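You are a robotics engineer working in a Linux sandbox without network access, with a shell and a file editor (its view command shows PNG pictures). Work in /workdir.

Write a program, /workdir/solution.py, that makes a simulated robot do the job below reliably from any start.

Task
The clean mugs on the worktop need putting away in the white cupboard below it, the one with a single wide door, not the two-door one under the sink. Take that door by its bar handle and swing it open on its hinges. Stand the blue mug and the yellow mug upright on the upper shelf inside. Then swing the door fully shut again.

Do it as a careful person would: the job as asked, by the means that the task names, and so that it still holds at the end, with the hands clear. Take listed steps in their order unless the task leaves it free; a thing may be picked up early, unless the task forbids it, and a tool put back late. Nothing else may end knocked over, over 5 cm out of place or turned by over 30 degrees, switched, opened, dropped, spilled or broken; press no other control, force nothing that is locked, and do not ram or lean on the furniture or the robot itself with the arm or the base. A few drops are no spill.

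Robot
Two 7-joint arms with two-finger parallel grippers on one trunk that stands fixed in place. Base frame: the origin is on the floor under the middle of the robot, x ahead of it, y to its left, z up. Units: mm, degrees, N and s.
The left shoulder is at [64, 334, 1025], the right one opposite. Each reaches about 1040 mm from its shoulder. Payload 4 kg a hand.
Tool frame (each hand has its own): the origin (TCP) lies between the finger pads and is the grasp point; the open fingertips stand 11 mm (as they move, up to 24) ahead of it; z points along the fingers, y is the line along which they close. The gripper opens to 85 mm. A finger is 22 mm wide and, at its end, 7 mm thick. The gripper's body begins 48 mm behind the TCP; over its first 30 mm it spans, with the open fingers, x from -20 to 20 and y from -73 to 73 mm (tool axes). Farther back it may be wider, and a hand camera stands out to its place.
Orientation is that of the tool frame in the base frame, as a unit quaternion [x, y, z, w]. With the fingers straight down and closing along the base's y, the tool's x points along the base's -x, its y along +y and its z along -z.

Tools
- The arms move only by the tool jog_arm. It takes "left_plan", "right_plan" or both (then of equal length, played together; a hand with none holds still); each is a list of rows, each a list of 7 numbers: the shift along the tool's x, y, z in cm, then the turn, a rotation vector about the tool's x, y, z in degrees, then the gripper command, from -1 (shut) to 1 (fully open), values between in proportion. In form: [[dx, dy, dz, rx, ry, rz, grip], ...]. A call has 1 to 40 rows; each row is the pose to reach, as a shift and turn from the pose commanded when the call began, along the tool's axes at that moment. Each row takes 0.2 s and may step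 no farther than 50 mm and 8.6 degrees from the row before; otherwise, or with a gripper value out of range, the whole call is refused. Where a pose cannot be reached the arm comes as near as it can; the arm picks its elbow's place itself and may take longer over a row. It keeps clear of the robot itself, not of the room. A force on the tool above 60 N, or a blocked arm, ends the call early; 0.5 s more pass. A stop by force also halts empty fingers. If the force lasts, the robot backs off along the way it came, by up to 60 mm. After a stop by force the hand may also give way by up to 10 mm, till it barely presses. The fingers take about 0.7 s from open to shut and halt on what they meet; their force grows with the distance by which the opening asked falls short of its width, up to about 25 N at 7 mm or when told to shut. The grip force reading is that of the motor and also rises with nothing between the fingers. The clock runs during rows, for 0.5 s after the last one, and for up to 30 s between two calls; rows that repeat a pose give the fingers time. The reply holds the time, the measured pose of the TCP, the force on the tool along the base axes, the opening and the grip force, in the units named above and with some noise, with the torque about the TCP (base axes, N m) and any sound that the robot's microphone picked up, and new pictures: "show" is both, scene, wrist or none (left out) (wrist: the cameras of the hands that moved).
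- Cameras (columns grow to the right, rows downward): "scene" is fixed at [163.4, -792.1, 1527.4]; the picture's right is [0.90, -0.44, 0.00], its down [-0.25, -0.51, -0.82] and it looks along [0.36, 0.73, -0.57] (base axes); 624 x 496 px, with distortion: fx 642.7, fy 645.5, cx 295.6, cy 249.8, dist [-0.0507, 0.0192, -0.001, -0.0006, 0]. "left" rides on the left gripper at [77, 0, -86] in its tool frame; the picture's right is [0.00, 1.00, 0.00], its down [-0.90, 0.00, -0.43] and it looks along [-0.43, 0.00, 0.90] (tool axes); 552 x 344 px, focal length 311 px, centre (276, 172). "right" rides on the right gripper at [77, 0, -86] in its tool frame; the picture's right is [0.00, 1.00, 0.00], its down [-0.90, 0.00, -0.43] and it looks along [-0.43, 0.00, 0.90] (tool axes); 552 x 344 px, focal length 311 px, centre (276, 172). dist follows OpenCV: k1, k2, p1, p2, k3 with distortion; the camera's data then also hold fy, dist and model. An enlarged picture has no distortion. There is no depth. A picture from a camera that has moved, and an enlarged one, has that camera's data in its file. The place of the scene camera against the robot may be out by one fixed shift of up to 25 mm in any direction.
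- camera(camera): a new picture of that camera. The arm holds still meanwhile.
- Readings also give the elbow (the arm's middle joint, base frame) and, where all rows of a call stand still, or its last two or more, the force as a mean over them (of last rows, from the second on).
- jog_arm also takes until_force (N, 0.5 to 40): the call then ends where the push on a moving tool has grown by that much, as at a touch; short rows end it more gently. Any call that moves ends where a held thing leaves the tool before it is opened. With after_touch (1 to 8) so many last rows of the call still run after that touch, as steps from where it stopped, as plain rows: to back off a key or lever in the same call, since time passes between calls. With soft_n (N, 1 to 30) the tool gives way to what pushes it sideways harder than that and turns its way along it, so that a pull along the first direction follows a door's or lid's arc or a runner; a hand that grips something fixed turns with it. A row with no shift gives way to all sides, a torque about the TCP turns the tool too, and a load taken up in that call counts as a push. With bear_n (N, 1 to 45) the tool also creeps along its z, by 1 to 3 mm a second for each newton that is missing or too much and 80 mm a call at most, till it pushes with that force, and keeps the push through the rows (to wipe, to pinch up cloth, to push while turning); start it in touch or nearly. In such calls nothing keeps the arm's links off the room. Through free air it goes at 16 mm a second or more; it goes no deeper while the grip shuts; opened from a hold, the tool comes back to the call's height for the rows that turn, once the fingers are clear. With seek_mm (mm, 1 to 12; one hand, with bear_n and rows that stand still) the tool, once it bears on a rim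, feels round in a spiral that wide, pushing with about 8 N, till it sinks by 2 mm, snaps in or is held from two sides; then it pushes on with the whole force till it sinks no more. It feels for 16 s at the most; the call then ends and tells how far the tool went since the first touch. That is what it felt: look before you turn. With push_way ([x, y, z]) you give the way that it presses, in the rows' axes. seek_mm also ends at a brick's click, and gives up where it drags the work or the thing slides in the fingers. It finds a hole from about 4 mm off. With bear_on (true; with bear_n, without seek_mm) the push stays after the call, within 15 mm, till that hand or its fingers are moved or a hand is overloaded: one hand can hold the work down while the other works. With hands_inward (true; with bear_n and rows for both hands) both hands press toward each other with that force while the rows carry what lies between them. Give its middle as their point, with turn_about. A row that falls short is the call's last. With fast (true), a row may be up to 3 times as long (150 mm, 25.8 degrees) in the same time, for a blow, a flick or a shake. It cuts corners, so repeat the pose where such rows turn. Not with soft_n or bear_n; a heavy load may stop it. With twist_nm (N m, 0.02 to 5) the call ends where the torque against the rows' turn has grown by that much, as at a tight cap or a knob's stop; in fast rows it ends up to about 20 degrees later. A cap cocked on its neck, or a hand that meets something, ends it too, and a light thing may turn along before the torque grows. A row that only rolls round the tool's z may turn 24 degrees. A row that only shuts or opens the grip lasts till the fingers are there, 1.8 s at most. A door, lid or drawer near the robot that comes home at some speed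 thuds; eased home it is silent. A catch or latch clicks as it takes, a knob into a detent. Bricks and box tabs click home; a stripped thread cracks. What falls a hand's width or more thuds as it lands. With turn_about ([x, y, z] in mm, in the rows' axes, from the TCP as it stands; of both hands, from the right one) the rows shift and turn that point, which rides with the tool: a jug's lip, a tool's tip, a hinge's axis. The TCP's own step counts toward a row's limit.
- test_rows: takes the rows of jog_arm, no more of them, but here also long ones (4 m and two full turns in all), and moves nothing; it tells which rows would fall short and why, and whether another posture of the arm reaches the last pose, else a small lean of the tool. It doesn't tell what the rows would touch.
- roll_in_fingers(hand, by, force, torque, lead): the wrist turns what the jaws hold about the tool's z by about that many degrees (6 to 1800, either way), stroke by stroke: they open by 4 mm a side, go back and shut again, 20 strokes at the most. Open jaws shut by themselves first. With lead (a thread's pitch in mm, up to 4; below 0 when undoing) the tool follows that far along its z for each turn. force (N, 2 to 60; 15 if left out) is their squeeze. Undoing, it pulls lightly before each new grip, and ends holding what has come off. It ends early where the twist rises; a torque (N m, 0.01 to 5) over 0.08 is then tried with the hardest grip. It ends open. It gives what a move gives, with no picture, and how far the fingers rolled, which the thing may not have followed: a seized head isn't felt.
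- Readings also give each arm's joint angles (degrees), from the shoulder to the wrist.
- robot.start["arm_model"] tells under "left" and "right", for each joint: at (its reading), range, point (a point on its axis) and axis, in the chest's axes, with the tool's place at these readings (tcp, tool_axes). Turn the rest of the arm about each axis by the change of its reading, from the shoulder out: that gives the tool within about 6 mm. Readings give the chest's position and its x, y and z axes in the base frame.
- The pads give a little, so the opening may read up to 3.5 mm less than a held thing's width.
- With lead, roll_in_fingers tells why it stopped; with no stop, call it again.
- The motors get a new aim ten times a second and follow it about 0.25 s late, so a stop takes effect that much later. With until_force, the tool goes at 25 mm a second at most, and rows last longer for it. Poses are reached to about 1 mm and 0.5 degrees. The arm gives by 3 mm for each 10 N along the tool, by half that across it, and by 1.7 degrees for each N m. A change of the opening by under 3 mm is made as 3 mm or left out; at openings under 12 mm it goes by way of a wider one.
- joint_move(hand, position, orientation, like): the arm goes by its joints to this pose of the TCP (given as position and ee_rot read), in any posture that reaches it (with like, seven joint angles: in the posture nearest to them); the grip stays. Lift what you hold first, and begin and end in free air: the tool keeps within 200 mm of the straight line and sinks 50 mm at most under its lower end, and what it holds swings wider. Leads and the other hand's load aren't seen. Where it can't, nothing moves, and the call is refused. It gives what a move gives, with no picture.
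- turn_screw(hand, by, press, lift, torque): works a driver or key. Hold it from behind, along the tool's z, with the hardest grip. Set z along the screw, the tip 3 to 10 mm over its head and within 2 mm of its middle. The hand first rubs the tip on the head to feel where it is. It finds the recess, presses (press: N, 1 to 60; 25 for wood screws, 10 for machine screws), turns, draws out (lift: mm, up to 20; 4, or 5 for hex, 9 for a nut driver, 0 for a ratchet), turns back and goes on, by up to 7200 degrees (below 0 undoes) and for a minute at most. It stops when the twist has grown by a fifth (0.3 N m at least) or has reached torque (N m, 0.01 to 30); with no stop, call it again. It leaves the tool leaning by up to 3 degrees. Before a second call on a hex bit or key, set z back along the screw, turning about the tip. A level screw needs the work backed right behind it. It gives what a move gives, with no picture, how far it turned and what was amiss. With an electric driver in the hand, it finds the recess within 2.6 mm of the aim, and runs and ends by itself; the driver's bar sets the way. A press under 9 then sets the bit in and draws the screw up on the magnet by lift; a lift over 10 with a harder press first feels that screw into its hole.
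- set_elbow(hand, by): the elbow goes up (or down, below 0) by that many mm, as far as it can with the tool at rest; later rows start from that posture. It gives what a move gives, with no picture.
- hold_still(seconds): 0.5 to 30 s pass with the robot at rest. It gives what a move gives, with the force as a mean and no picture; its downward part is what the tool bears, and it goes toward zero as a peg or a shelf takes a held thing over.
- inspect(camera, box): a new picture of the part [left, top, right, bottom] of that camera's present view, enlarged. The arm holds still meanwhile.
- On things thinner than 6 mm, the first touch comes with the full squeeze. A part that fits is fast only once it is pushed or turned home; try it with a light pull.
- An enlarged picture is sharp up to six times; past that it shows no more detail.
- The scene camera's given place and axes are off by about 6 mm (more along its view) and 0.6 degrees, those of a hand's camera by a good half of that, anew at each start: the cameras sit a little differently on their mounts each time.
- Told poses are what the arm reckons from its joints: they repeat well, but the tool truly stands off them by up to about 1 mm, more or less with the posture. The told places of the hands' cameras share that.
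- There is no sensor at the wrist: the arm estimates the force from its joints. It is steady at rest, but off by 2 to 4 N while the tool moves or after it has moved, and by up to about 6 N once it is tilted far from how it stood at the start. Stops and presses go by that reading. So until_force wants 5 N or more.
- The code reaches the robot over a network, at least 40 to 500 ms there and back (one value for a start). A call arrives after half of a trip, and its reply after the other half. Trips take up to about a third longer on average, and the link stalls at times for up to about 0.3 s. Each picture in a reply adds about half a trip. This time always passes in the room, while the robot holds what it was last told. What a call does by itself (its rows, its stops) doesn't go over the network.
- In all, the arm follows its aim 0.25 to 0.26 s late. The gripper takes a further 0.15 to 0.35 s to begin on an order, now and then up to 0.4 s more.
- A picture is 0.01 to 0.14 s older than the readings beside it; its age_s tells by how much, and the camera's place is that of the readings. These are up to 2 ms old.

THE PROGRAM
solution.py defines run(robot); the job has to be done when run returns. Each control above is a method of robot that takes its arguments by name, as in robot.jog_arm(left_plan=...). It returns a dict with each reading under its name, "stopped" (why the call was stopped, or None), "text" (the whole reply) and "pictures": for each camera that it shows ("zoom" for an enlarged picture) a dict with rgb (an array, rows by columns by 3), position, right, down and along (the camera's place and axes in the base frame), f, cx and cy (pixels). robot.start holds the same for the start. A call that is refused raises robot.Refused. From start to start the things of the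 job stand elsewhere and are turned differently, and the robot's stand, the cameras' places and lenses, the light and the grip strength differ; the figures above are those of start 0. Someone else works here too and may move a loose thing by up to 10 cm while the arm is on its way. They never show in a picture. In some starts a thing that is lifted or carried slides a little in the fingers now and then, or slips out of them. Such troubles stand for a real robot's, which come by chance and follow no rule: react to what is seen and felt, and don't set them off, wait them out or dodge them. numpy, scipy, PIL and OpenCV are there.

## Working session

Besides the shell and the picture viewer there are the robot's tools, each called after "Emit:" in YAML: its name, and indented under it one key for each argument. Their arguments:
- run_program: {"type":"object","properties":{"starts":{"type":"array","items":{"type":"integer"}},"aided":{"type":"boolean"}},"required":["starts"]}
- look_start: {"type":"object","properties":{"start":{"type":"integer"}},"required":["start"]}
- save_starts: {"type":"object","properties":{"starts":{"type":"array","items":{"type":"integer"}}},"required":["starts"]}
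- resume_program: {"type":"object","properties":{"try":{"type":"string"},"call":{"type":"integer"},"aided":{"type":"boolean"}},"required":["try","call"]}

Start 0 reads:
time: 0.0
left_position: [367.7, 78.6, 1157.0]
left_ee_rot: [0.001, 1.0, 0.0, -0.001]
left_ft_force: [0.0, 0.0, 0.0]
left_ft_torque: [0.0, 0.0, 0.0]
left_grip_width: 85.1
left_finger_force: 0.1
left_joint angles: [43.5, 11.5, 6.0, 73.2, -1.2, 95.4, 142.2]
left_elbow: [125.1, 276.1, 1437.1]
right_position: [337.7, -166.2, 1196.6]
right_ee_rot: [0.003, 1.0, 0.0, -0.001]
right_ft_force: [0.0, 0.0, 0.0]
right_ft_torque: [0.0, 0.0, 0.0]
right_grip_width: 85.1
right_finger_force: 0.0
right_joint angles: [31.4, 2.0, 1.2, 76.9, -0.1, 101.3, 149.6]
right_elbow: [74.9, -327.0, 1445.0]
chest position: [-0.0, 0.1, 1024.9]
chest axes: [[1.0, -0.0004, 0.0], [0.0004, 1.0, 0.0], [0.0, 0.0, 1.0]]
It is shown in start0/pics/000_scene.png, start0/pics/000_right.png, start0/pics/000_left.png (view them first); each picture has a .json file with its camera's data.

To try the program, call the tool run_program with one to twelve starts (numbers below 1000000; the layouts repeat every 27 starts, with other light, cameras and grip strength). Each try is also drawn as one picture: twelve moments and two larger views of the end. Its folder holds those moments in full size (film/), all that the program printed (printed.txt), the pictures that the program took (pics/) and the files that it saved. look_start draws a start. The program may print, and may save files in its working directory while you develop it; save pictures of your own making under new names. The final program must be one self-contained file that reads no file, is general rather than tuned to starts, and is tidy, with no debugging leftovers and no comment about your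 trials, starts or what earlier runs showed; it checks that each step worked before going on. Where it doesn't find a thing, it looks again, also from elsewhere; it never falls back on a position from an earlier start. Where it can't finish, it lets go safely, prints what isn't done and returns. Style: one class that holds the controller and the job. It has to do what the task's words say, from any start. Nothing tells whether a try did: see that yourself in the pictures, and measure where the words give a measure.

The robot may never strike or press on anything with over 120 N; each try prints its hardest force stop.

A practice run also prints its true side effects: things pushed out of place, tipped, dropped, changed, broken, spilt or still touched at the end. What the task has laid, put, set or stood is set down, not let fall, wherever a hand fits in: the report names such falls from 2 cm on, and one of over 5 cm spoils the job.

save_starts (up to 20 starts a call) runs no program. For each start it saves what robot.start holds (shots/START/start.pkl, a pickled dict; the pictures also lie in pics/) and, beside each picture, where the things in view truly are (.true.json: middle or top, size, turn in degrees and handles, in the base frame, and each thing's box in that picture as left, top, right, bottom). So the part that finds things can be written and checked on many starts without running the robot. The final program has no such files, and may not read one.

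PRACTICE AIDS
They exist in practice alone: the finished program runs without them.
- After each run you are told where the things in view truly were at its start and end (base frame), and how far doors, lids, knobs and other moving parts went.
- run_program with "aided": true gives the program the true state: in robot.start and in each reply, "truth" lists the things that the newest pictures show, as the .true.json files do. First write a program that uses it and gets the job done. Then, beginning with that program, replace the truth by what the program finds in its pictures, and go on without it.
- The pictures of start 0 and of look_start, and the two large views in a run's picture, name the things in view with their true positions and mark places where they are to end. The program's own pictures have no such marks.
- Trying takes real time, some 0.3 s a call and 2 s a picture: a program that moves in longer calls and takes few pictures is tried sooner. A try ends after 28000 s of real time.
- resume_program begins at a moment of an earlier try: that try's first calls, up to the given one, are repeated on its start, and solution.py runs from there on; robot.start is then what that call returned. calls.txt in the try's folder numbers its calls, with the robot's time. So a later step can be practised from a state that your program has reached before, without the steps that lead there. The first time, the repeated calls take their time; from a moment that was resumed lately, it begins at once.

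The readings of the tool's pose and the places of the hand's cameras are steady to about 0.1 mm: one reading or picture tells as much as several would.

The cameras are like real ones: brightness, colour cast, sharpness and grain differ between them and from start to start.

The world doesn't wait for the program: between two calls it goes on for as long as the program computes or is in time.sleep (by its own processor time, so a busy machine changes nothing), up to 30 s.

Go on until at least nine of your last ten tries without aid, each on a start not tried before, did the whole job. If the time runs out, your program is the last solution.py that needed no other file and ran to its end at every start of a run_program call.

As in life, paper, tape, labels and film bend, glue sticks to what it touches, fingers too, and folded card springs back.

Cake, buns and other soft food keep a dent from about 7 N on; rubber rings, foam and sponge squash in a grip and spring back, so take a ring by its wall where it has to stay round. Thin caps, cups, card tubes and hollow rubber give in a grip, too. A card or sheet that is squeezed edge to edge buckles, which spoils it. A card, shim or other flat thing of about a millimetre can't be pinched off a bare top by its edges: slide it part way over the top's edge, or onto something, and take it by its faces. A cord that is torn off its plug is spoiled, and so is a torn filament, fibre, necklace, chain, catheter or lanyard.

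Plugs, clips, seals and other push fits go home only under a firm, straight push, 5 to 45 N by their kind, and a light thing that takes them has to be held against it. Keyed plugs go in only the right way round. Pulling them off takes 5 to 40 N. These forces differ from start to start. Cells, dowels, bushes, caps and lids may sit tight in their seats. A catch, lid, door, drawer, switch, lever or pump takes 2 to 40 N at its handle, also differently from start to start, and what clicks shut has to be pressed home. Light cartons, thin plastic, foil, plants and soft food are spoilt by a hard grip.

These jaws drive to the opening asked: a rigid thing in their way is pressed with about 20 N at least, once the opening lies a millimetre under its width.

```bash
cd /workdir; ls -laR . | head -60; cat start0/pics/*.json; nproc; free -g; python3 -c "import cv2, numpy, scipy; print(cv2.__version__, numpy.__version__, scipy.__version__)"
```

```text
.:
total 16
drwxr-xr-x  4 agent agent 4096 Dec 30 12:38 .
drwxr-xr-x 22 root  root  4096 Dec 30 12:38 ..
drwxr-xr-x  2 agent agent 4096 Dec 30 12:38 pics
drwxr-xr-x  3 agent agent 4096 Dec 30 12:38 start0

./pics:
total 8
drwxr-xr-x 2 agent agent 4096 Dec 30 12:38 .
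drwxr-xr-x 4 agent agent 4096 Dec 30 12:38 ..

./start0:
total 12
drwxr-xr-x 3 agent agent 4096 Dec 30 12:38 .
drwxr-xr-x 4 agent agent 4096 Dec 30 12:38 ..
drwxr-xr-x 2 agent agent 4096 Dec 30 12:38 pics

./start0/pics:
total 852
drwxr-xr-x 2 agent agent   4096 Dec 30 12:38 .
drwxr-xr-x 3 agent agent   4096 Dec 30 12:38 ..
-rw-r--r-- 1 agent agent    194 Jan  1  1970 000_left.json
-rw-r--r-- 1 agent agent 224692 Jan  1  1970 000_left.png
-rw-r--r-- 1 agent agent    196 Jan  1  1970 000_right.json
-rw-r--r-- 1 agent agent 229004 Jan  1  1970 000_right.png
-rw-r--r-- 1 agent agent    276 Jan  1  1970 000_scene.json
-rw-r--r-- 1 agent agent 393665 Jan  1  1970 000_scene.png
{"position": [291.0, 78.5, 1243.4], "right": [0.0014, 1.0, -0.0003], "down": [0.9031, -0.0012, 0.4293], "along": [0.4293, -0.0009, -0.9031], "f": 311.0, "cx": 276.0, "cy": 172.0, "age_s": 0.034}{"position": [260.8, -165.7, 1282.9], "right": [0.0051, 1.0, -0.0009], "down": [0.9037, -0.0043, 0.4283], "along": [0.4282, -0.0031, -0.9037], "f": 311.0, "cx": 276.0, "cy": 172.0, "age_s": 0.045}{"position": [163.4, -792.1, 1527.4], "right": [0.8962, -0.4436, 0.0], "down": [-0.2548, -0.5149, -0.8185], "along": [0.3631, 0.7336, -0.5745], "f": 642.7, "cx": 295.6, "cy": 249.8, "fy": 645.5, "dist": [-0.0507, 0.0192, -0.001, -0.0006, 0], "model": "radial", "age_s": 0.049}2
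               total        used        free      shared  buff/cache   available
Mem:               3           0           3           0           0           3
Swap:              0           0           0
4.12.0 2.3.5 1.16.1
```

View /workdir/start0/pics/000_scene.png

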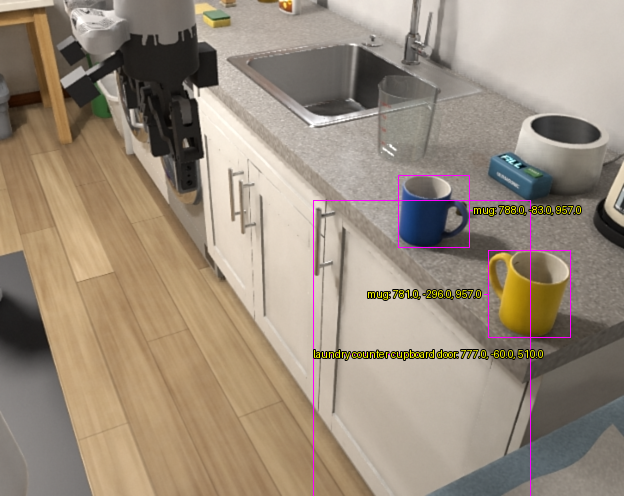

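View /workdir/start0/pics/000_right.png

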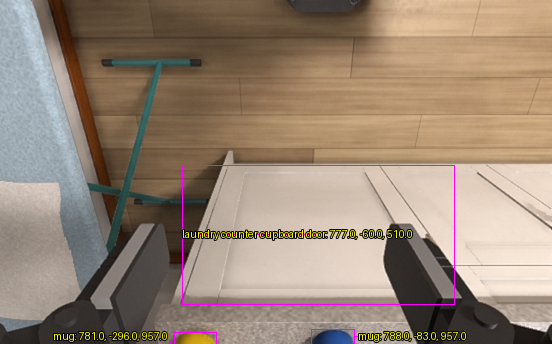

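View /workdir/start0/pics/000_left.png

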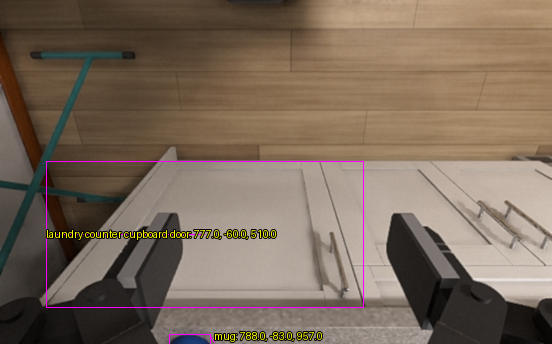

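Emit:
save_starts:
  starts: [0,1,2,3,4,5,6,7,8,9,10,11,12,13]

```text
shots/0: start.pkl, pics/000_scene.true.json, pics/000_right.true.json, pics/000_left.true.json
shots/1: start.pkl, pics/000_scene.true.json, pics/000_right.true.json, pics/000_left.true.json
shots/2: start.pkl, pics/000_scene.true.json, pics/000_right.true.json, pics/000_left.true.json
shots/3: start.pkl, pics/000_scene.true.json, pics/000_right.true.json, pics/000_left.true.json
shots/4: start.pkl, pics/000_scene.true.json, pics/000_right.true.json, pics/000_left.true.json
shots/5: start.pkl, pics/000_scene.true.json, pics/000_right.true.json, pics/000_left.true.json
shots/6: start.pkl, pics/000_scene.true.json, pics/000_right.true.json, pics/000_left.true.json
shots/7: start.pkl, pics/000_scene.true.json, pics/000_right.true.json, pics/000_left.true.json
shots/8: start.pkl, pics/000_scene.true.json, pics/000_right.true.json, pics/000_left.true.json
shots/9: start.pkl, pics/000_scene.true.json, pics/000_right.true.json, pics/000_left.true.json
shots/10: start.pkl, pics/000_scene.true.json, pics/000_right.true.json, pics/000_left.true.json
shots/11: start.pkl, pics/000_scene.true.json, pics/000_right.true.json, pics/000_left.true.json
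shots/12: start.pkl, pics/000_scene.true.json, pics/000_right.true.json, pics/000_left.true.json
shots/13: start.pkl, pics/000_scene.true.json, pics/000_right.true.json, pics/000_left.true.json
```

```bash
cd /workdir; ls -R shots/0; for f in shots/0/pics/*.true.json; do echo $f; cat $f; echo; done; python3 -c "
import pickle
d=pickle.load(open('shots/0/start.pkl','rb'))
for k,v in d.items():
    if k=='pictures':
        for c,p in v.items(): print(c,{a:(b.shape if a=='rgb' else b) for a,b in p.items()})
    else: print(k,repr(v))
"
```

```text
shots/0:
pics
start.pkl

shots/0/pics:
000_left.json
000_left.png
000_left.true.json
000_right.json
000_right.png
000_right.true.json
000_scene.json
000_scene.png
000_scene.true.json
shots/0/pics/000_left.true.json
{"time_s": 0.0, "things": [{"name": "laundry counter cupboard door", "centre": [777.0, -60.0, 510.0], "handles": [[730.0, 202.0, 746.0]], "moves": "turns", "axis": [0.0, 0.0, 1.0], "pivot": [768.0, -358.0, 509.0], "now": 0.0, "shut_open": [0.0, 94.0], "box": [46, 161, 363, 307]}, {"name": "mug", "centre": [788.0, -83.0, 957.0], "size": [116.0, 78.0, 95.0], "yaw": -61.0, "tilt": 0, "foot_top_z": [910.0, 1005.0], "handles": [[814.0, -130.0, 965.0]], "box": [169, 334, 210, 344]}, {"name": "mug", "centre": [781.0, -296.0, 957.0], "size": [116.0, 78.0, 95.0], "yaw": 101.0, "tilt": 0, "foot_top_z": [910.0, 1005.0], "handles": [[771.0, -243.0, 965.0]]}]}
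shots/0/pics/000_right.true.json
{"time_s": 0.0, "things": [{"name": "laundry counter cupboard door", "centre": [777.0, -60.0, 510.0], "handles": [[730.0, 202.0, 746.0]], "moves": "turns", "axis": [0.0, 0.0, 1.0], "pivot": [768.0, -358.0, 509.0], "now": 0.0, "shut_open": [0.0, 94.0], "box": [182, 165, 454, 304]}, {"name": "mug", "centre": [788.0, -83.0, 957.0], "size": [116.0, 78.0, 95.0], "yaw": -61.0, "tilt": 0, "foot_top_z": [910.0, 1005.0], "handles": [[814.0, -130.0, 965.0]], "box": [311, 329, 354, 344]}, {"name": "mug", "centre": [781.0, -296.0, 957.0], "size": [116.0, 78.0, 95.0], "yaw": 101.0, "tilt": 0, "foot_top_z": [910.0, 1005.0], "handles": [[771.0, -243.0, 965.0]], "box": [174, 332, 216, 344]}]}
shots/0/pics/000_scene.true.json
{"time_s": 0.0, "things": [{"name": "laundry counter cupboard door", "centre": [777.0, -60.0, 510.0], "handles": [[730.0, 202.0, 746.0]], "moves": "turns", "axis": [0.0, 0.0, 1.0], "pivot": [768.0, -358.0, 509.0], "now": 0.0, "shut_open": [0.0, 94.0], "box": [313, 200, 530, 513]}, {"name": "mug", "centre": [788.0, -83.0, 957.0], "size": [116.0, 78.0, 95.0], "yaw": -61.0, "tilt": 0, "foot_top_z": [910.0, 1005.0], "handles": [[814.0, -130.0, 965.0]], "box": [398, 175, 469, 247]}, {"name": "mug", "centre": [781.0, -296.0, 957.0], "size": [116.0, 78.0, 95.0], "yaw": 101.0, "tilt": 0, "foot_top_z": [910.0, 1005.0], "handles": [[771.0, -243.0, 965.0]], "box": [488, 250, 570, 337]}]}
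stopped None
text 'time: 0.0\nleft_position: [367.7, 78.6, 1157.0]\nleft_ee_rot: [0.001, 1.0, 0.0, -0.001]\nleft_ft_force: [0.0, 0.0, 0.0]\nleft_ft_torque: [0.0, 0.0, 0.0]\nleft_grip_width: 85.1\nleft_finger_force: 0.1\nleft_joint angles: [43.5, 11.5, 6.0, 73.2, -1.2, 95.4, 142.2]\nleft_elbow: [125.1, 276.1, 1437.1]\nright_position: [337.7, -166.2, 1196.6]\nright_ee_rot: [0.003, 1.0, 0.0, -0.001]\nright_ft_force: [0.0, 0.0, 0.0]\nright_ft_torque: [0.0, 0.0, 0.0]\nright_grip_width: 85.1\nright_finger_force: 0.0\nright_joint angles: [31.4, 2.0, 1.2, 76.9, -0.1, 101.3, 149.6]\nright_elbow: [74.9, -327.0, 1445.0]\nchest position: [-0.0, 0.1, 1024.9]\nchest axes: [[1.0, -0.0004, 0.0], [0.0004, 1.0, 0.0], [0.0, 0.0, 1.0]]'
time 0.0
left_position [367.7, 78.6, 1157.0]
left_ee_rot [0.001, 1.0, 0.0, -0.001]
left_ft_force [0.0, 0.0, 0.0]
left_ft_torque [0.0, 0.0, 0.0]
left_grip_width 85.1
left_finger_force 0.1
left_joint angles [43.5, 11.5, 6.0, 73.2, -1.2, 95.4, 142.2]
left_elbow [125.1, 276.1, 1437.1]
right_position [337.7, -166.2, 1196.6]
right_ee_rot [0.003, 1.0, 0.0, -0.001]
right_ft_force [0.0, 0.0, 0.0]
right_ft_torque [0.0, 0.0, 0.0]
right_grip_width 85.1
right_finger_force 0.0
right_joint angles [31.4, 2.0, 1.2, 76.9, -0.1, 101.3, 149.6]
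right_elbow [74.9, -327.0, 1445.0]
chest position [-0.0, 0.1, 1024.9]
chest axes [[1.0, -0.0004, 0.0], [0.0004, 1.0, 0.0], [0.0, 0.0, 1.0]]
scene {'position': array([ 163.4, -792.1, 1527.4]), 'right': array([ 0.8962, -0.4436,  0.    ]), 'down': array([-0.2548, -0.5149, -0.8185]), 'along': array([ 0.3631,  0.7336, -0.5745]), 'f': 642.7, 'cx': 295.6, 'cy': 249.8, 'fy': 645.5, 'dist': array([-0.0507,  0.0192, -0.001 , -0.0006,  0.    ]), 'model': 'radial', 'age_s': 0.049, 'rgb': (496, 624, 3)}
right {'position': array([ 260.8, -165.7, 1282.9]), 'right': array([ 5.1e-03,  1.0e+00, -9.0e-04]), 'down': array([ 0.9037, -0.0043,  0.4283]), 'along': array([ 0.4282, -0.0031, -0.9037]), 'f': 311.0, 'cx': 276.0, 'cy': 172.0, 'age_s': 0.045, 'rgb': (344, 552, 3)}
left {'position': array([ 291. ,   78.5, 1243.4]), 'right': array([ 1.4e-03,  1.0e+00, -3.0e-04]), 'down': array([ 0.9031, -0.0012,  0.4293]), 'along': array([ 4.293e-01, -9.000e-04, -9.031e-01]), 'f': 311.0, 'cx': 276.0, 'cy': 172.0, 'age_s': 0.034, 'rgb': (344, 552, 3)}
arm_model {'left': {'at': [43.54, 11.48, 5.97, 73.18, -1.24, 95.44, 142.24], 'range': [[-175.0, 175.0], [-126.0, 126.0], [-175.0, 175.0], [2.0, 145.0], [-175.0, 175.0], [-117.0, 117.0], [-175.0, 175.0]], 'point': [[60.0, 330.0, -128.4], [63.7, 333.9, 0.0], [98.4, 309.7, 206.2], [124.9, 275.8, 412.2], [285.0, 143.6, 431.7], [368.2, 78.8, 441.7], [367.9, 78.6, 274.2]], 'axis': [[0.0, 0.0, -1.0], [0.6889, 0.7249, 0.0], [0.1442, -0.1371, 0.98], [0.6112, 0.7912, 0.0207], [0.7867, -0.6101, 0.0942], [0.6129, 0.7901, -0.0008], [-0.001, -0.0002, -1.0]], 'slides': [False, False, False, False, False, False, False], 'tcp': [367.8, 78.6, 132.2], 'tool_axes': [[-1.0, 0.0007, 0.001], [0.0007, 1.0, -0.0002], [-0.001, -0.0002, -1.0]]}, 'right': {'at': [31.37, 1.99, 1.21, 76.87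, -0.08, 101.28, 149.56], 'range': [[-175.0, 175.0], [-126.0, 126.0], [-175.0, 175.0], [2.0, 145.0], [-175.0, 175.0], [-117.0, 117.0], [-175.0, 175.0]], 'point': [[60.0, -330.0, -128.4], [62.8, -334.6, 0.0], [72.4, -336.2, 210.3], [75.4, -326.9, 420.5], [249.0, -218.6, 460.8], [338.8, -166.2, 481.2], [338.3, -166.2, 313.8]], 'axis': [[0.0, 0.0, 1.0], [-0.5206, 0.8538, 0.0], [-0.0297, -0.0181, -0.9994], [-0.5024, 0.8646, -0.0007], [-0.8483, -0.4931, -0.1932], [-0.5027, 0.8645, 0.0007], [0.0025, 0.0007, 1.0]], 'slides': [False, False, False, False, False, False, False], 'tcp': [337.9, -166.3, 171.7], 'tool_axes': [[-1.0, 0.0045, 0.0025], [0.0045, 1.0, -0.0007], [-0.0025, -0.0007, -1.0]]}}
```

```bash
cd /workdir; mkdir -p dev; cat > dev/sheet.py <<'E'
import pickle,sys,numpy as np,cv2
cam=sys.argv[1]; st=[int(a) for a in sys.argv[3:]]
ims=[]
for s in st:
    d=pickle.load(open(f'shots/{s}/start.pkl','rb'))
    im=d['pictures'][cam]['rgb'][:,:,::-1].copy()
    cv2.putText(im,str(s),(5,25),0,0.9,(0,0,255),2)
    ims.append(im)
n=3
while len(ims)%n: ims.append(np.zeros_like(ims[0]))
cv2.imwrite(sys.argv[2],np.vstack([np.hstack(ims[i:i+n]) for i in range(0,len(ims),n)]))
E
python3 dev/sheet.py scene dev/s1.png 0 1 2 3 4 5 6 7 8; python3 dev/sheet.py scene dev/s2.png 9 10 11 12 13
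```

```text
(no output)
```

View /workdir/dev/s1.png

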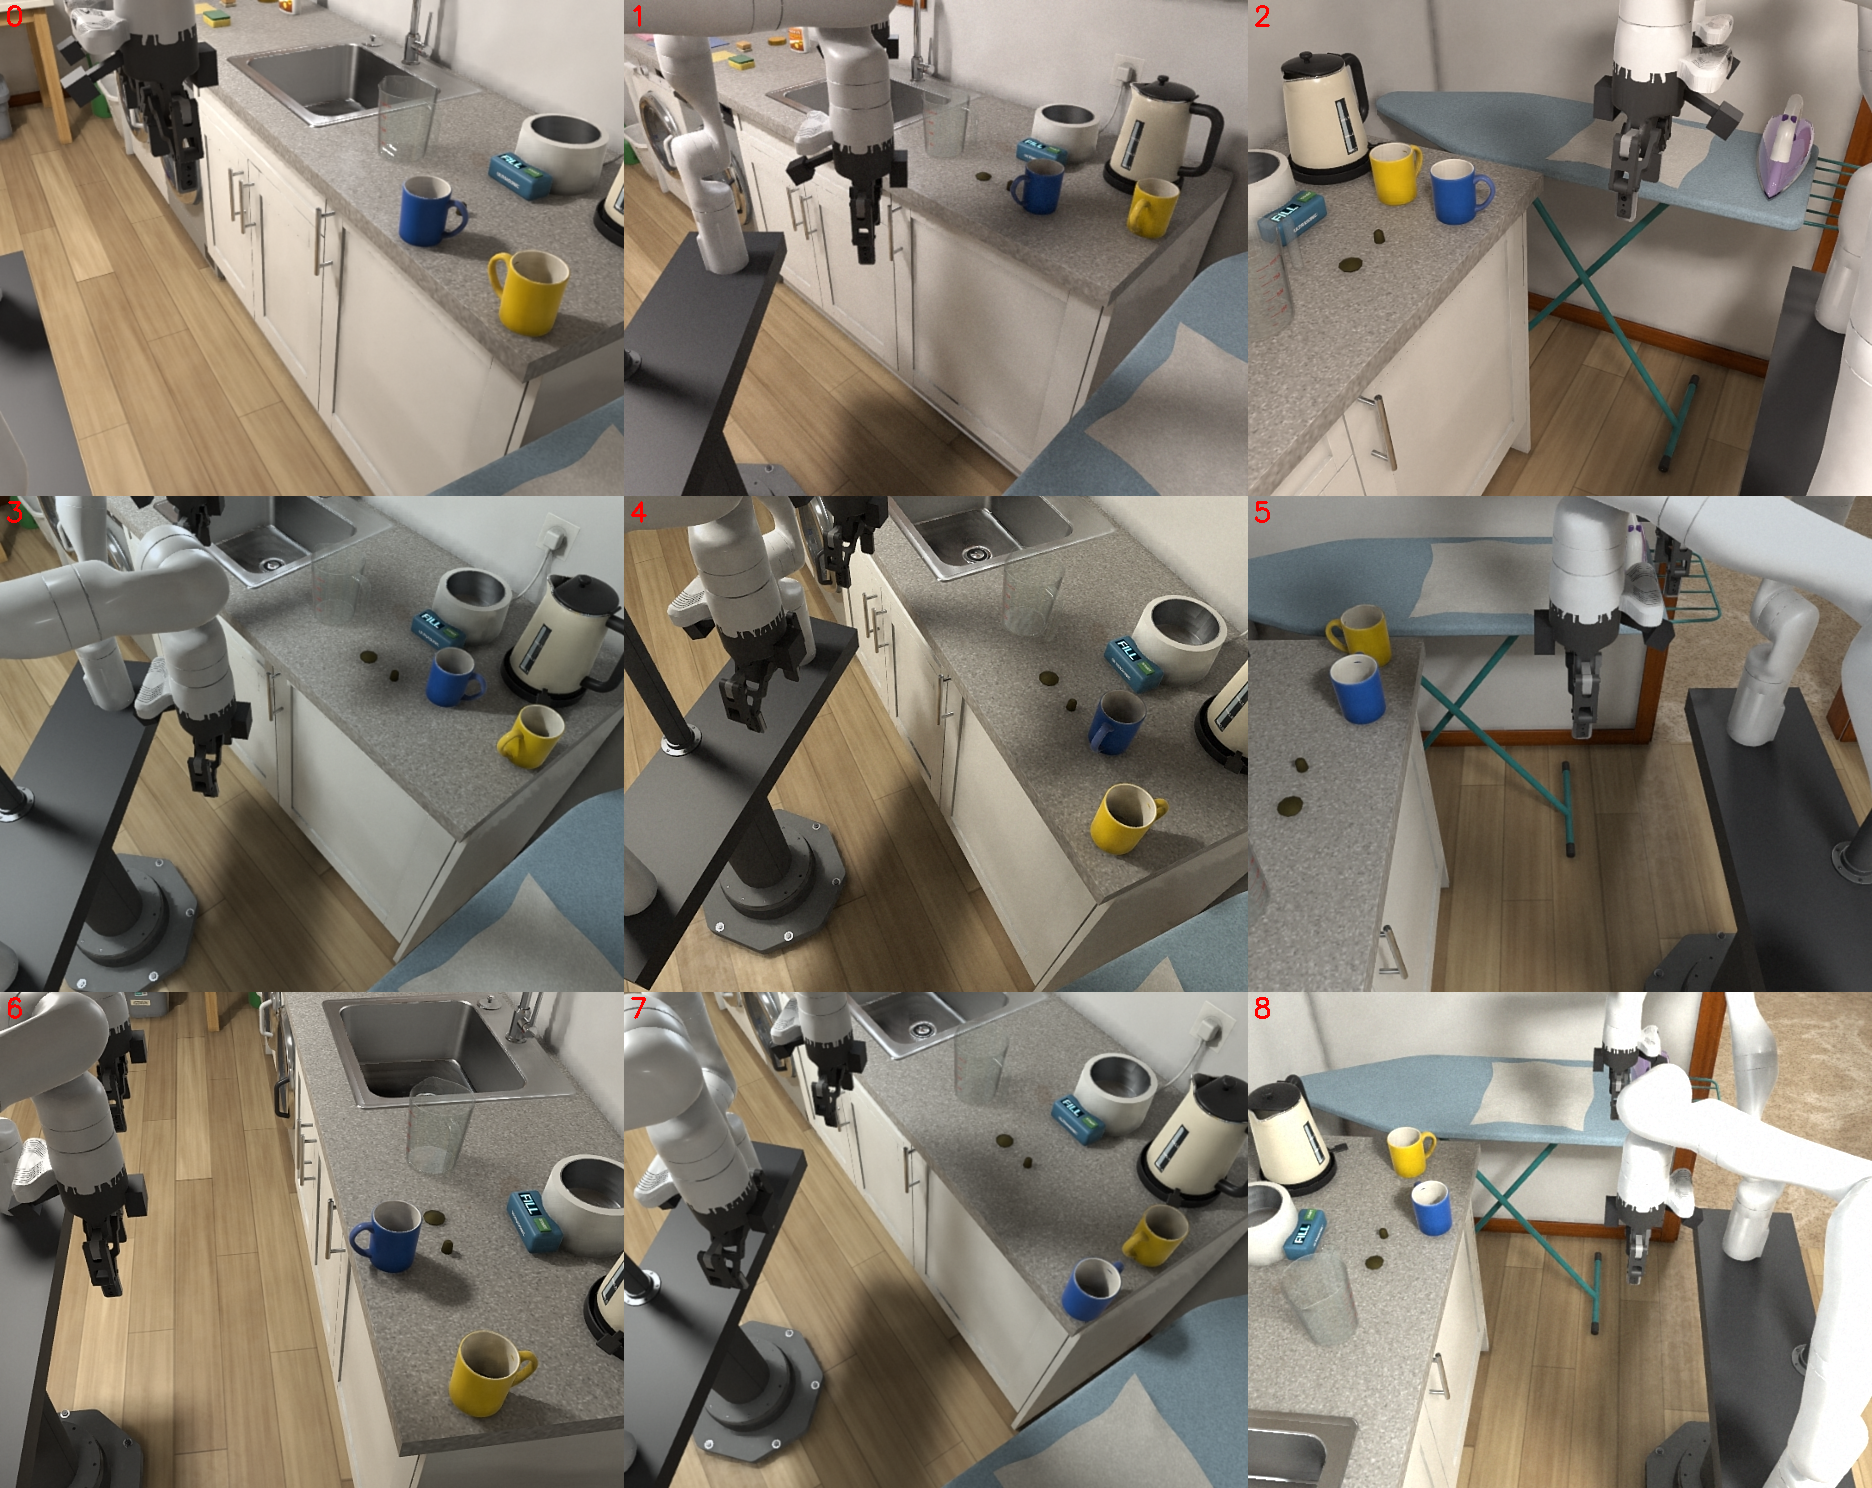

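Emit:
save_starts:
  starts: [14,15,16,17]

```text
shots/14: start.pkl, pics/000_scene.true.json, pics/000_right.true.json, pics/000_left.true.json
shots/15: start.pkl, pics/000_scene.true.json, pics/000_right.true.json, pics/000_left.true.json
shots/16: start.pkl, pics/000_scene.true.json, pics/000_right.true.json, pics/000_left.true.json
shots/17: start.pkl, pics/000_scene.true.json, pics/000_right.true.json, pics/000_left.true.json
```

```bash
cd /workdir; cat > dev/tab.py <<'E'
import pickle,json,glob,numpy as np
for s in sorted(int(p.split('/')[1]) for p in glob.glob('shots/*')):
    d=pickle.load(open(f'shots/{s}/start.pkl','rb'))
    th={}
    for c in ('scene','left','right'):
        for t in json.load(open(f'shots/{s}/pics/000_{c}.true.json'))['things']:
            th[(t['name'],tuple(t['centre']))]=t
    print(s,'L',d['left_position'],'R',d['right_position'],'chest',d['chest position'],d['chest axes'][0],'cam',d['scene']['position'])
    for t in th.values():
        if 'pivot' in t:
            h=np.array(t['handles'][0]);p=np.array(t['pivot']);c=np.array(t['centre'])
            print('    ',t['name'],t['centre'],t['handles'],t['pivot'],t['now'],t['shut_open'],'r %.1f ang %.1f'%(np.hypot(*(h-p)[:2]),np.degrees(np.arctan2(*(h-p)[:2]))))
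        else: print('    ',t['name'],t['centre'],t.get('size'),t.get('yaw'),t.get('handles'))
E
python3 dev/tab.py
```

```text
Traceback (most recent call last):
  File "/workdir/dev/tab.py", line 8, in <module>
    print(s,'L',d['left_position'],'R',d['right_position'],'chest',d['chest position'],d['chest axes'][0],'cam',d['scene']['position'])
                                                                                                                ~^^^^^^^^^
KeyError: 'scene'
```

```bash
cd /workdir; sed -i "s/d\['scene'\]/d['pictures']['scene']/" dev/tab.py; python3 dev/tab.py; python3 -c "
import pickle
d=pickle.load(open('shots/0/start.pkl','rb')); print(d.keys())"
```

```text
0 L [367.7, 78.6, 1157.0] R [337.7, -166.2, 1196.6] chest [-0.0, 0.1, 1024.9] [1.0, -0.0004, 0.0] cam [ 163.4 -792.1 1527.4]
     laundry counter cupboard door [777.0, -60.0, 510.0] [[730.0, 202.0, 746.0]] [768.0, -358.0, 509.0] 0.0 [0.0, 94.0] r 561.3 ang -3.9
     mug [788.0, -83.0, 957.0] [116.0, 78.0, 95.0] -61.0 [[814.0, -130.0, 965.0]]
     mug [781.0, -296.0, 957.0] [116.0, 78.0, 95.0] 101.0 [[771.0, -243.0, 965.0]]
1 L [429.1, 333.2, 1136.1] R [455.0, -62.9, 1091.0] chest [0.1, 0.0, 1024.6] [1.0, 0.0002, 0.0] cam [ 520.2 -630.7 1488.3]
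     laundry counter cupboard door [662.0, 295.0, 510.0] [[444.0, 447.0, 746.0]] [867.0, 78.0, 509.0] 0.0 [0.0, 94.0] r 561.3 ang -48.9
     mug [762.0, 305.0, 957.0] [116.0, 78.0, 95.0] -158.0 [[712.0, 285.0, 965.0]]
     mug [969.0, 215.0, 957.0] [116.0, 78.0, 95.0] -139.0 [[928.0, 180.0, 965.0]]
     measuring jug [592.0, 579.0, 982.0] [173.0, 120.0, 145.0] -45.0 [[649.0, 522.0, 990.0]]
     brooch [670.0, 444.0, 916.0] [40.0, 40.0, 12.0] -135.0 None
     thimble [727.0, 388.0, 921.0] [19.0, 19.0, 22.0] -135.0 None
2 L [356.2, 120.2, 1185.7] R [409.0, -210.6, 1126.9] chest [-0.2, 0.1, 1024.9] [1.0, -0.0004, 0.0] cam [ 181.9  739.3 1561.3]
     laundry counter cupboard door [727.0, -10.0, 510.0] [[680.0, 252.0, 746.0]] [718.0, -308.0, 509.0] 0.0 [0.0, 94.0] r 561.3 ang -3.9
     mug [742.0, -124.0, 957.0] [116.0, 78.0, 95.0] -161.0 [[691.0, -141.0, 965.0]]
     mug [894.0, -147.0, 957.0] [116.0, 78.0, 95.0] -99.0 [[886.0, -200.0, 965.0]]
3 L [342.0, 307.4, 1177.5] R [453.9, -75.0, 1091.1] chest [-0.0, -0.0, 1024.8] [1.0, 0.0002, 0.0] cam [ 602.2 -507.  1705.5]
     laundry counter cupboard door [662.0, 224.0, 510.0] [[444.0, 376.0, 746.0]] [867.0, 7.0, 509.0] 0.0 [0.0, 94.0] r 561.3 ang -48.9
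     mug [846.0, 275.0, 957.0] [116.0, 78.0, 95.0] -27.0 [[894.0, 251.0, 965.0]]
     mug [960.0, 141.0, 957.0] [116.0, 78.0, 95.0] -153.0 [[913.0, 117.0, 965.0]]
     measuring jug [592.0, 508.0, 982.0] [173.0, 120.0, 145.0] -45.0 [[649.0, 451.0, 990.0]]
     brooch [670.0, 373.0, 916.0] [40.0, 40.0, 12.0] -135.0 None
4 L [336.2, 168.6, 1189.3] R [354.7, -124.5, 1190.5] chest [-0.2, 0.2, 1024.8] [1.0, 0.0, 0.0] cam [ 702.3 -490.6 1733.6]
     laundry counter cupboard door [662.0, 154.0, 510.0] [[444.0, 306.0, 746.0]] [867.0, -64.0, 509.0] 0.0 [0.0, 94.0] r 562.0 ang -48.8
     mug [801.0, 179.0, 957.0] [116.0, 78.0, 95.0] -113.0 [[780.0, 129.0, 965.0]]
     mug [863.0, 14.0, 957.0] [116.0, 78.0, 95.0] 34.0 [[907.0, 43.0, 965.0]]
     measuring jug [593.0, 437.0, 982.0] [173.0, 120.0, 145.0] -45.0 [[649.0, 380.0, 990.0]]
5 L [457.6, 46.8, 1177.6] R [318.7, -200.2, 1201.2] chest [-0.0, 0.0, 1024.7] [1.0, -0.0004, 0.0] cam [ 524.2  624.6 1717.7]
     laundry counter cupboard door [777.0, -110.0, 510.0] [[730.0, 152.0, 746.0]] [768.0, -408.0, 509.0] 0.0 [0.0, 94.0] r 561.3 ang -3.9
     mug [810.0, -242.0, 957.0] [116.0, 78.0, 95.0] -85.0 [[815.0, -296.0, 965.0]]
     mug [838.0, -372.0, 957.0] [116.0, 78.0, 95.0] -4.0 [[891.0, -375.0, 965.0]]
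6 L [371.4, 57.3, 1139.2] R [381.2, -257.5, 1124.2] chest [-0.0, -0.1, 1024.8] [1.0, -0.0004, 0.0] cam [ 544.4 -844.9 1716.3]
     laundry counter cupboard door [777.0, -110.0, 510.0] [[730.0, 152.0, 746.0]] [768.0, -408.0, 509.0] 0.0 [0.0, 94.0] r 561.3 ang -3.9
     mug [771.0, -96.0, 957.0] [116.0, 78.0, 95.0] -177.0 [[718.0, -99.0, 965.0]]
     mug [866.0, -371.0, 957.0] [116.0, 78.0, 95.0] 2.0 [[919.0, -369.0, 965.0]]
7 L [377.9, 261.6, 1131.1] R [368.3, -74.2, 1175.3] chest [-0.0, 0.1, 1024.9] [1.0, 0.0002, 0.0] cam [ 660.2 -380.  1757.7]
     laundry counter cupboard door [662.0, 295.0, 510.0] [[444.0, 447.0, 746.0]] [867.0, 78.0, 509.0] 0.0 [0.0, 94.0] r 561.3 ang -48.9
     mug [872.0, 101.0, 957.0] [116.0, 78.0, 95.0] 47.0 [[908.0, 140.0, 965.0]]
     mug [962.0, 217.0, 957.0] [116.0, 78.0, 95.0] -143.0 [[919.0, 185.0, 965.0]]
     brooch [670.0, 444.0, 916.0] [40.0, 40.0, 12.0] -135.0 None
     measuring jug [592.0, 579.0, 982.0] [173.0, 120.0, 145.0] -45.0 [[649.0, 522.0, 990.0]]
     thimble [727.0, 388.0, 921.0] [19.0, 19.0, 22.0] -135.0 None
8 L [366.1, 86.7, 1140.2] R [399.4, -369.0, 1125.1] chest [-0.1, -0.0, 1024.8] [1.0, 0.0, 0.0] cam [ 455.2  819.9 1962.6]
     laundry counter cupboard door [777.0, -160.0, 510.0] [[730.0, 102.0, 746.0]] [768.0, -458.0, 509.0] 0.0 [0.0, 94.0] r 561.3 ang -3.9
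     mug [793.0, -197.0, 957.0] [116.0, 78.0, 95.0] -50.0 [[828.0, -238.0, 965.0]]
     mug [867.0, -378.0, 957.0] [116.0, 78.0, 95.0] -142.0 [[824.0, -411.0, 965.0]]
9 L [434.6, 150.2, 1115.4] R [343.2, -154.0, 1210.7] chest [-0.0, 0.0, 1024.7] [1.0, -0.0004, 0.0] cam [ 219.5 -677.7 1688.4]
     laundry counter cupboard door [777.0, -60.0, 510.0] [[730.0, 202.0, 746.0]] [768.0, -358.0, 509.0] 0.0 [0.0, 94.0] r 561.3 ang -3.9
     mug [788.0, -58.0, 957.0] [116.0, 78.0, 95.0] 116.0 [[765.0, -10.0, 965.0]]
     mug [928.0, -310.0, 957.0] [116.0, 78.0, 95.0] -140.0 [[887.0, -345.0, 965.0]]
10 L [358.0, 115.3, 1163.9] R [342.4, -155.3, 1196.8] chest [-0.2, 0.2, 1024.7] [1.0, 0.0, 0.0] cam [ 199.6 -453.  1768.3]
     laundry counter cupboard door [777.0, -10.0, 510.0] [[730.0, 252.0, 746.0]] [768.0, -308.0, 509.0] 0.0 [0.0, 94.0] r 561.3 ang -3.9
     mug [850.0, -85.0, 957.0] [116.0, 78.0, 95.0] 90.0 [[850.0, -31.0, 965.0]]
     mug [874.0, -223.0, 957.0] [116.0, 78.0, 95.0] 140.0 [[833.0, -189.0, 965.0]]
11 L [339.9, 161.1, 1190.9] R [362.4, -102.5, 1144.1] chest [-0.1, -0.2, 1024.9] [1.0, 0.0, 0.0] cam [ 701.1 -744.2 1467.5]
     laundry counter cupboard door [662.0, 154.0, 510.0] [[444.0, 306.0, 746.0]] [867.0, -64.0, 509.0] 0.0 [0.0, 94.0] r 562.0 ang -48.8
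     mug [819.0, 122.0, 957.0] [116.0, 78.0, 95.0] 20.0 [[869.0, 141.0, 965.0]]
     mug [868.0, -24.0, 957.0] [116.0, 78.0, 95.0] -119.0 [[842.0, -71.0, 965.0]]
     measuring jug [593.0, 437.0, 982.0] [173.0, 120.0, 145.0] -45.0 [[649.0, 380.0, 990.0]]
12 L [445.5, 112.8, 1090.9] R [406.9, -213.7, 1116.3] chest [0.0, -0.1, 1024.9] [1.0, -0.0004, 0.0] cam [-140.7 -977.6 1653.2]
     laundry counter cupboard door [777.0, -60.0, 510.0] [[730.0, 202.0, 746.0]] [768.0, -358.0, 509.0] 0.0 [0.0, 94.0] r 561.3 ang -3.9
     mug [856.0, -161.0, 957.0] [116.0, 78.0, 95.0] 104.0 [[843.0, -109.0, 965.0]]
     mug [928.0, -310.0, 957.0] [116.0, 78.0, 95.0] -140.0 [[887.0, -345.0, 965.0]]
13 L [396.0, 372.7, 1182.0] R [365.4, -87.4, 1187.1] chest [-0.0, 0.1, 1024.8] [1.0, 0.0002, 0.0] cam [ 572.7 -376.1 1759.9]
     laundry counter cupboard door [662.0, 295.0, 510.0] [[444.0, 447.0, 746.0]] [867.0, 78.0, 509.0] 0.0 [0.0, 94.0] r 561.3 ang -48.9
     mug [861.0, 96.0, 957.0] [116.0, 78.0, 95.0] -135.0 [[823.0, 58.0, 965.0]]
     mug [954.0, 203.0, 957.0] [116.0, 78.0, 95.0] 139.0 [[914.0, 238.0, 965.0]]
     measuring jug [592.0, 579.0, 982.0] [173.0, 120.0, 145.0] -45.0 [[649.0, 522.0, 990.0]]
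     brooch [670.0, 444.0, 916.0] [40.0, 40.0, 12.0] -135.0 None
     thimble [727.0, 388.0, 921.0] [19.0, 19.0, 22.0] -135.0 None
14 L [364.4, 93.1, 1140.0] R [391.0, -242.7, 1179.7] chest [-0.1, 0.0, 1024.7] [1.0, -0.0004, 0.0] cam [-125.7 1048.8 2164.4]
     laundry counter cupboard door [727.0, -60.0, 510.0] [[680.0, 202.0, 746.0]] [718.0, -358.0, 509.0] 0.0 [0.0, 94.0] r 561.3 ang -3.9
     mug [888.0, -124.0, 957.0] [116.0, 78.0, 95.0] 28.0 [[935.0, -99.0, 965.0]]
     mug [735.0, -135.0, 957.0] [116.0, 78.0, 95.0] 126.0 [[704.0, -91.0, 965.0]]
15 L [336.3, 168.2, 1209.8] R [425.4, -174.4, 1135.3] chest [-0.2, 0.1, 1024.7] [1.0, 0.0, 0.0] cam [ 114.4 -709.1 1942.8]
     laundry counter cupboard door [662.0, 83.0, 510.0] [[444.0, 235.0, 746.0]] [867.0, -134.0, 509.0] 0.0 [0.0, 94.0] r 561.3 ang -48.9
     mug [797.0, 115.0, 957.0] [116.0, 78.0, 95.0] -102.0 [[786.0, 62.0, 965.0]]
     mug [946.0, 13.0, 957.0] [116.0, 78.0, 95.0] -95.0 [[941.0, -41.0, 965.0]]
     measuring jug [593.0, 366.0, 982.0] [173.0, 120.0, 145.0] -45.0 [[649.0, 309.0, 990.0]]
16 L [436.3, 145.3, 1136.2] R [324.6, -190.7, 1214.9] chest [0.1, 0.1, 1024.9] [1.0, -0.0004, 0.0] cam [ 199.1 -673.6 1675.2]
     laundry counter cupboard door [777.0, -60.0, 510.0] [[730.0, 202.0, 746.0]] [768.0, -358.0, 509.0] 0.0 [0.0, 94.0] r 561.3 ang -3.9
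     mug [784.0, -139.0, 957.0] [116.0, 78.0, 95.0] -150.0 [[738.0, -166.0, 965.0]]
     mug [874.0, -331.0, 957.0] [116.0, 78.0, 95.0] 15.0 [[926.0, -316.0, 965.0]]
17 L [405.9, 215.1, 1113.5] R [364.8, -92.4, 1162.9] chest [0.2, 0.1, 1024.7] [1.0, 0.0002, 0.0] cam [ 811.1 -475.4 1735.8]
     laundry counter cupboard door [662.0, 154.0, 510.0] [[444.0, 306.0, 746.0]] [867.0, -63.0, 509.0] 0.0 [0.0, 94.0] r 561.3 ang -48.9
     mug [795.0, 170.0, 957.0] [116.0, 78.0, 95.0] 60.0 [[822.0, 216.0, 965.0]]
     mug [891.0, 4.0, 957.0] [116.0, 78.0, 95.0] 46.0 [[929.0, 42.0, 965.0]]
     measuring jug [592.0, 437.0, 982.0] [173.0, 120.0, 145.0] -45.0 [[649.0, 380.0, 990.0]]
     brooch [670.0, 303.0, 916.0] [40.0, 40.0, 12.0] -135.0 None
     thimble [727.0, 246.0, 921.0] [19.0, 19.0, 22.0] -135.0 None
dict_keys(['stopped', 'text', 'time', 'left_position', 'left_ee_rot', 'left_ft_force', 'left_ft_torque', 'left_grip_width', 'left_finger_force', 'left_joint angles', 'left_elbow', 'right_position', 'right_ee_rot', 'right_ft_force', 'right_ft_torque', 'right_grip_width', 'right_finger_force', 'right_joint angles', 'right_elbow', 'chest position', 'chest axes', 'pictures', 'arm_model'])
```

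```bash
cd /workdir; cat > dev/geo.py <<'E'
import pickle,json,numpy as np,cv2
def load(s): return pickle.load(open(f'/workdir/shots/{s}/start.pkl','rb'))
def truth(s):
    th={}
    for c in ('scene','left','right'):
        for t in json.load(open(f'/workdir/shots/{s}/pics/000_{c}.true.json'))['things']:
            th[(t['name'],tuple(t['centre']))]=t
    return list(th.values())
def loadpic(path):
    p=json.load(open(path.replace('.png','.json')))
    p={k:(np.array(v) if isinstance(v,list) else v) for k,v in p.items()}
    p['rgb']=cv2.imread(path)[:,:,::-1].copy()
    return p
def K(p): return np.array([[p['f'],0,p['cx']],[0,p.get('fy',p['f']),p['cy']],[0,0,1.]])
def Rm(p): return np.array([p['right'],p['down'],p['along']],float)
def ray(p,uv):
    uv=np.array(uv,float).reshape(-1,1,2)
    n=cv2.undistortPoints(uv,K(p),np.array(p.get('dist',np.zeros(5)),float)).reshape(-1,2)
    return np.c_[n,np.ones(len(n))]@Rm(p)
def onplane(p,uv,n,d):
    r=ray(p,uv); n=np.array(n,float); t=(d-np.dot(p['position'],n))/(r@n)
    return p['position']+r*t[:,None]
def onz(p,uv,z): return onplane(p,uv,[0,0,1],z)
def proj(p,X):
    X=(np.array(X,float).reshape(-1,3)-p['position'])@Rm(p).T
    return cv2.projectPoints(X,np.zeros(3),np.zeros(3),K(p),np.array(p.get('dist',np.zeros(5)),float))[0].reshape(-1,2)
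def tri(ps,uvs):
    A=np.zeros((3,3));b=np.zeros(3)
    for p,uv in zip(ps,uvs):
        r=ray(p,uv)[0];r/=np.linalg.norm(r);M=np.eye(3)-np.outer(r,r);A+=M;b+=M@p['position']
    return np.linalg.solve(A,b)
E
cd dev; python3 -c "
from geo import *
np.set_printoptions(precision=0,suppress=True)
print(onz(load(1)['pictures']['scene'],[(161,234),(71,232),(99,432)],740))
print(onz(load(5)['pictures']['scene'],[(437,194),(555,194),(600,365)],740))
print(onz(load(4)['pictures']['scene'],[(234,131),(58,243)],740))
print(onz(load(0)['pictures']['scene'],[(527,364),(200,85)],910))
print(onz(load(6)['pictures']['scene'],[(400,448),(272,40),(620,425)],910))
print('board',onz(load(5)['pictures']['scene'],[(200,135),(300,137),(400,140)],900))
"; cd ..; python3 dev/sheet.py left dev/s1.png 1 2 3 4 5 8 11 14 15
```

```text
[[ 155.  458.  740.]
 [ -87.  464.  740.]
 [ 182. -132.  740.]]
[[ 176. -450.  740.]
 [ -95. -443.  740.]
 [ -40.   10.  740.]]
[[178. 446. 740.]
 [-39. -10. 740.]]
[[ 714. -380.  910.]
 [ 662.  785.  910.]]
[[ 736. -438.  910.]
 [ 678.  684.  910.]
 [1045. -446.  910.]]
board [[ 694. -468.  900.]
 [ 486. -455.  900.]
 [ 280. -440.  900.]]
```

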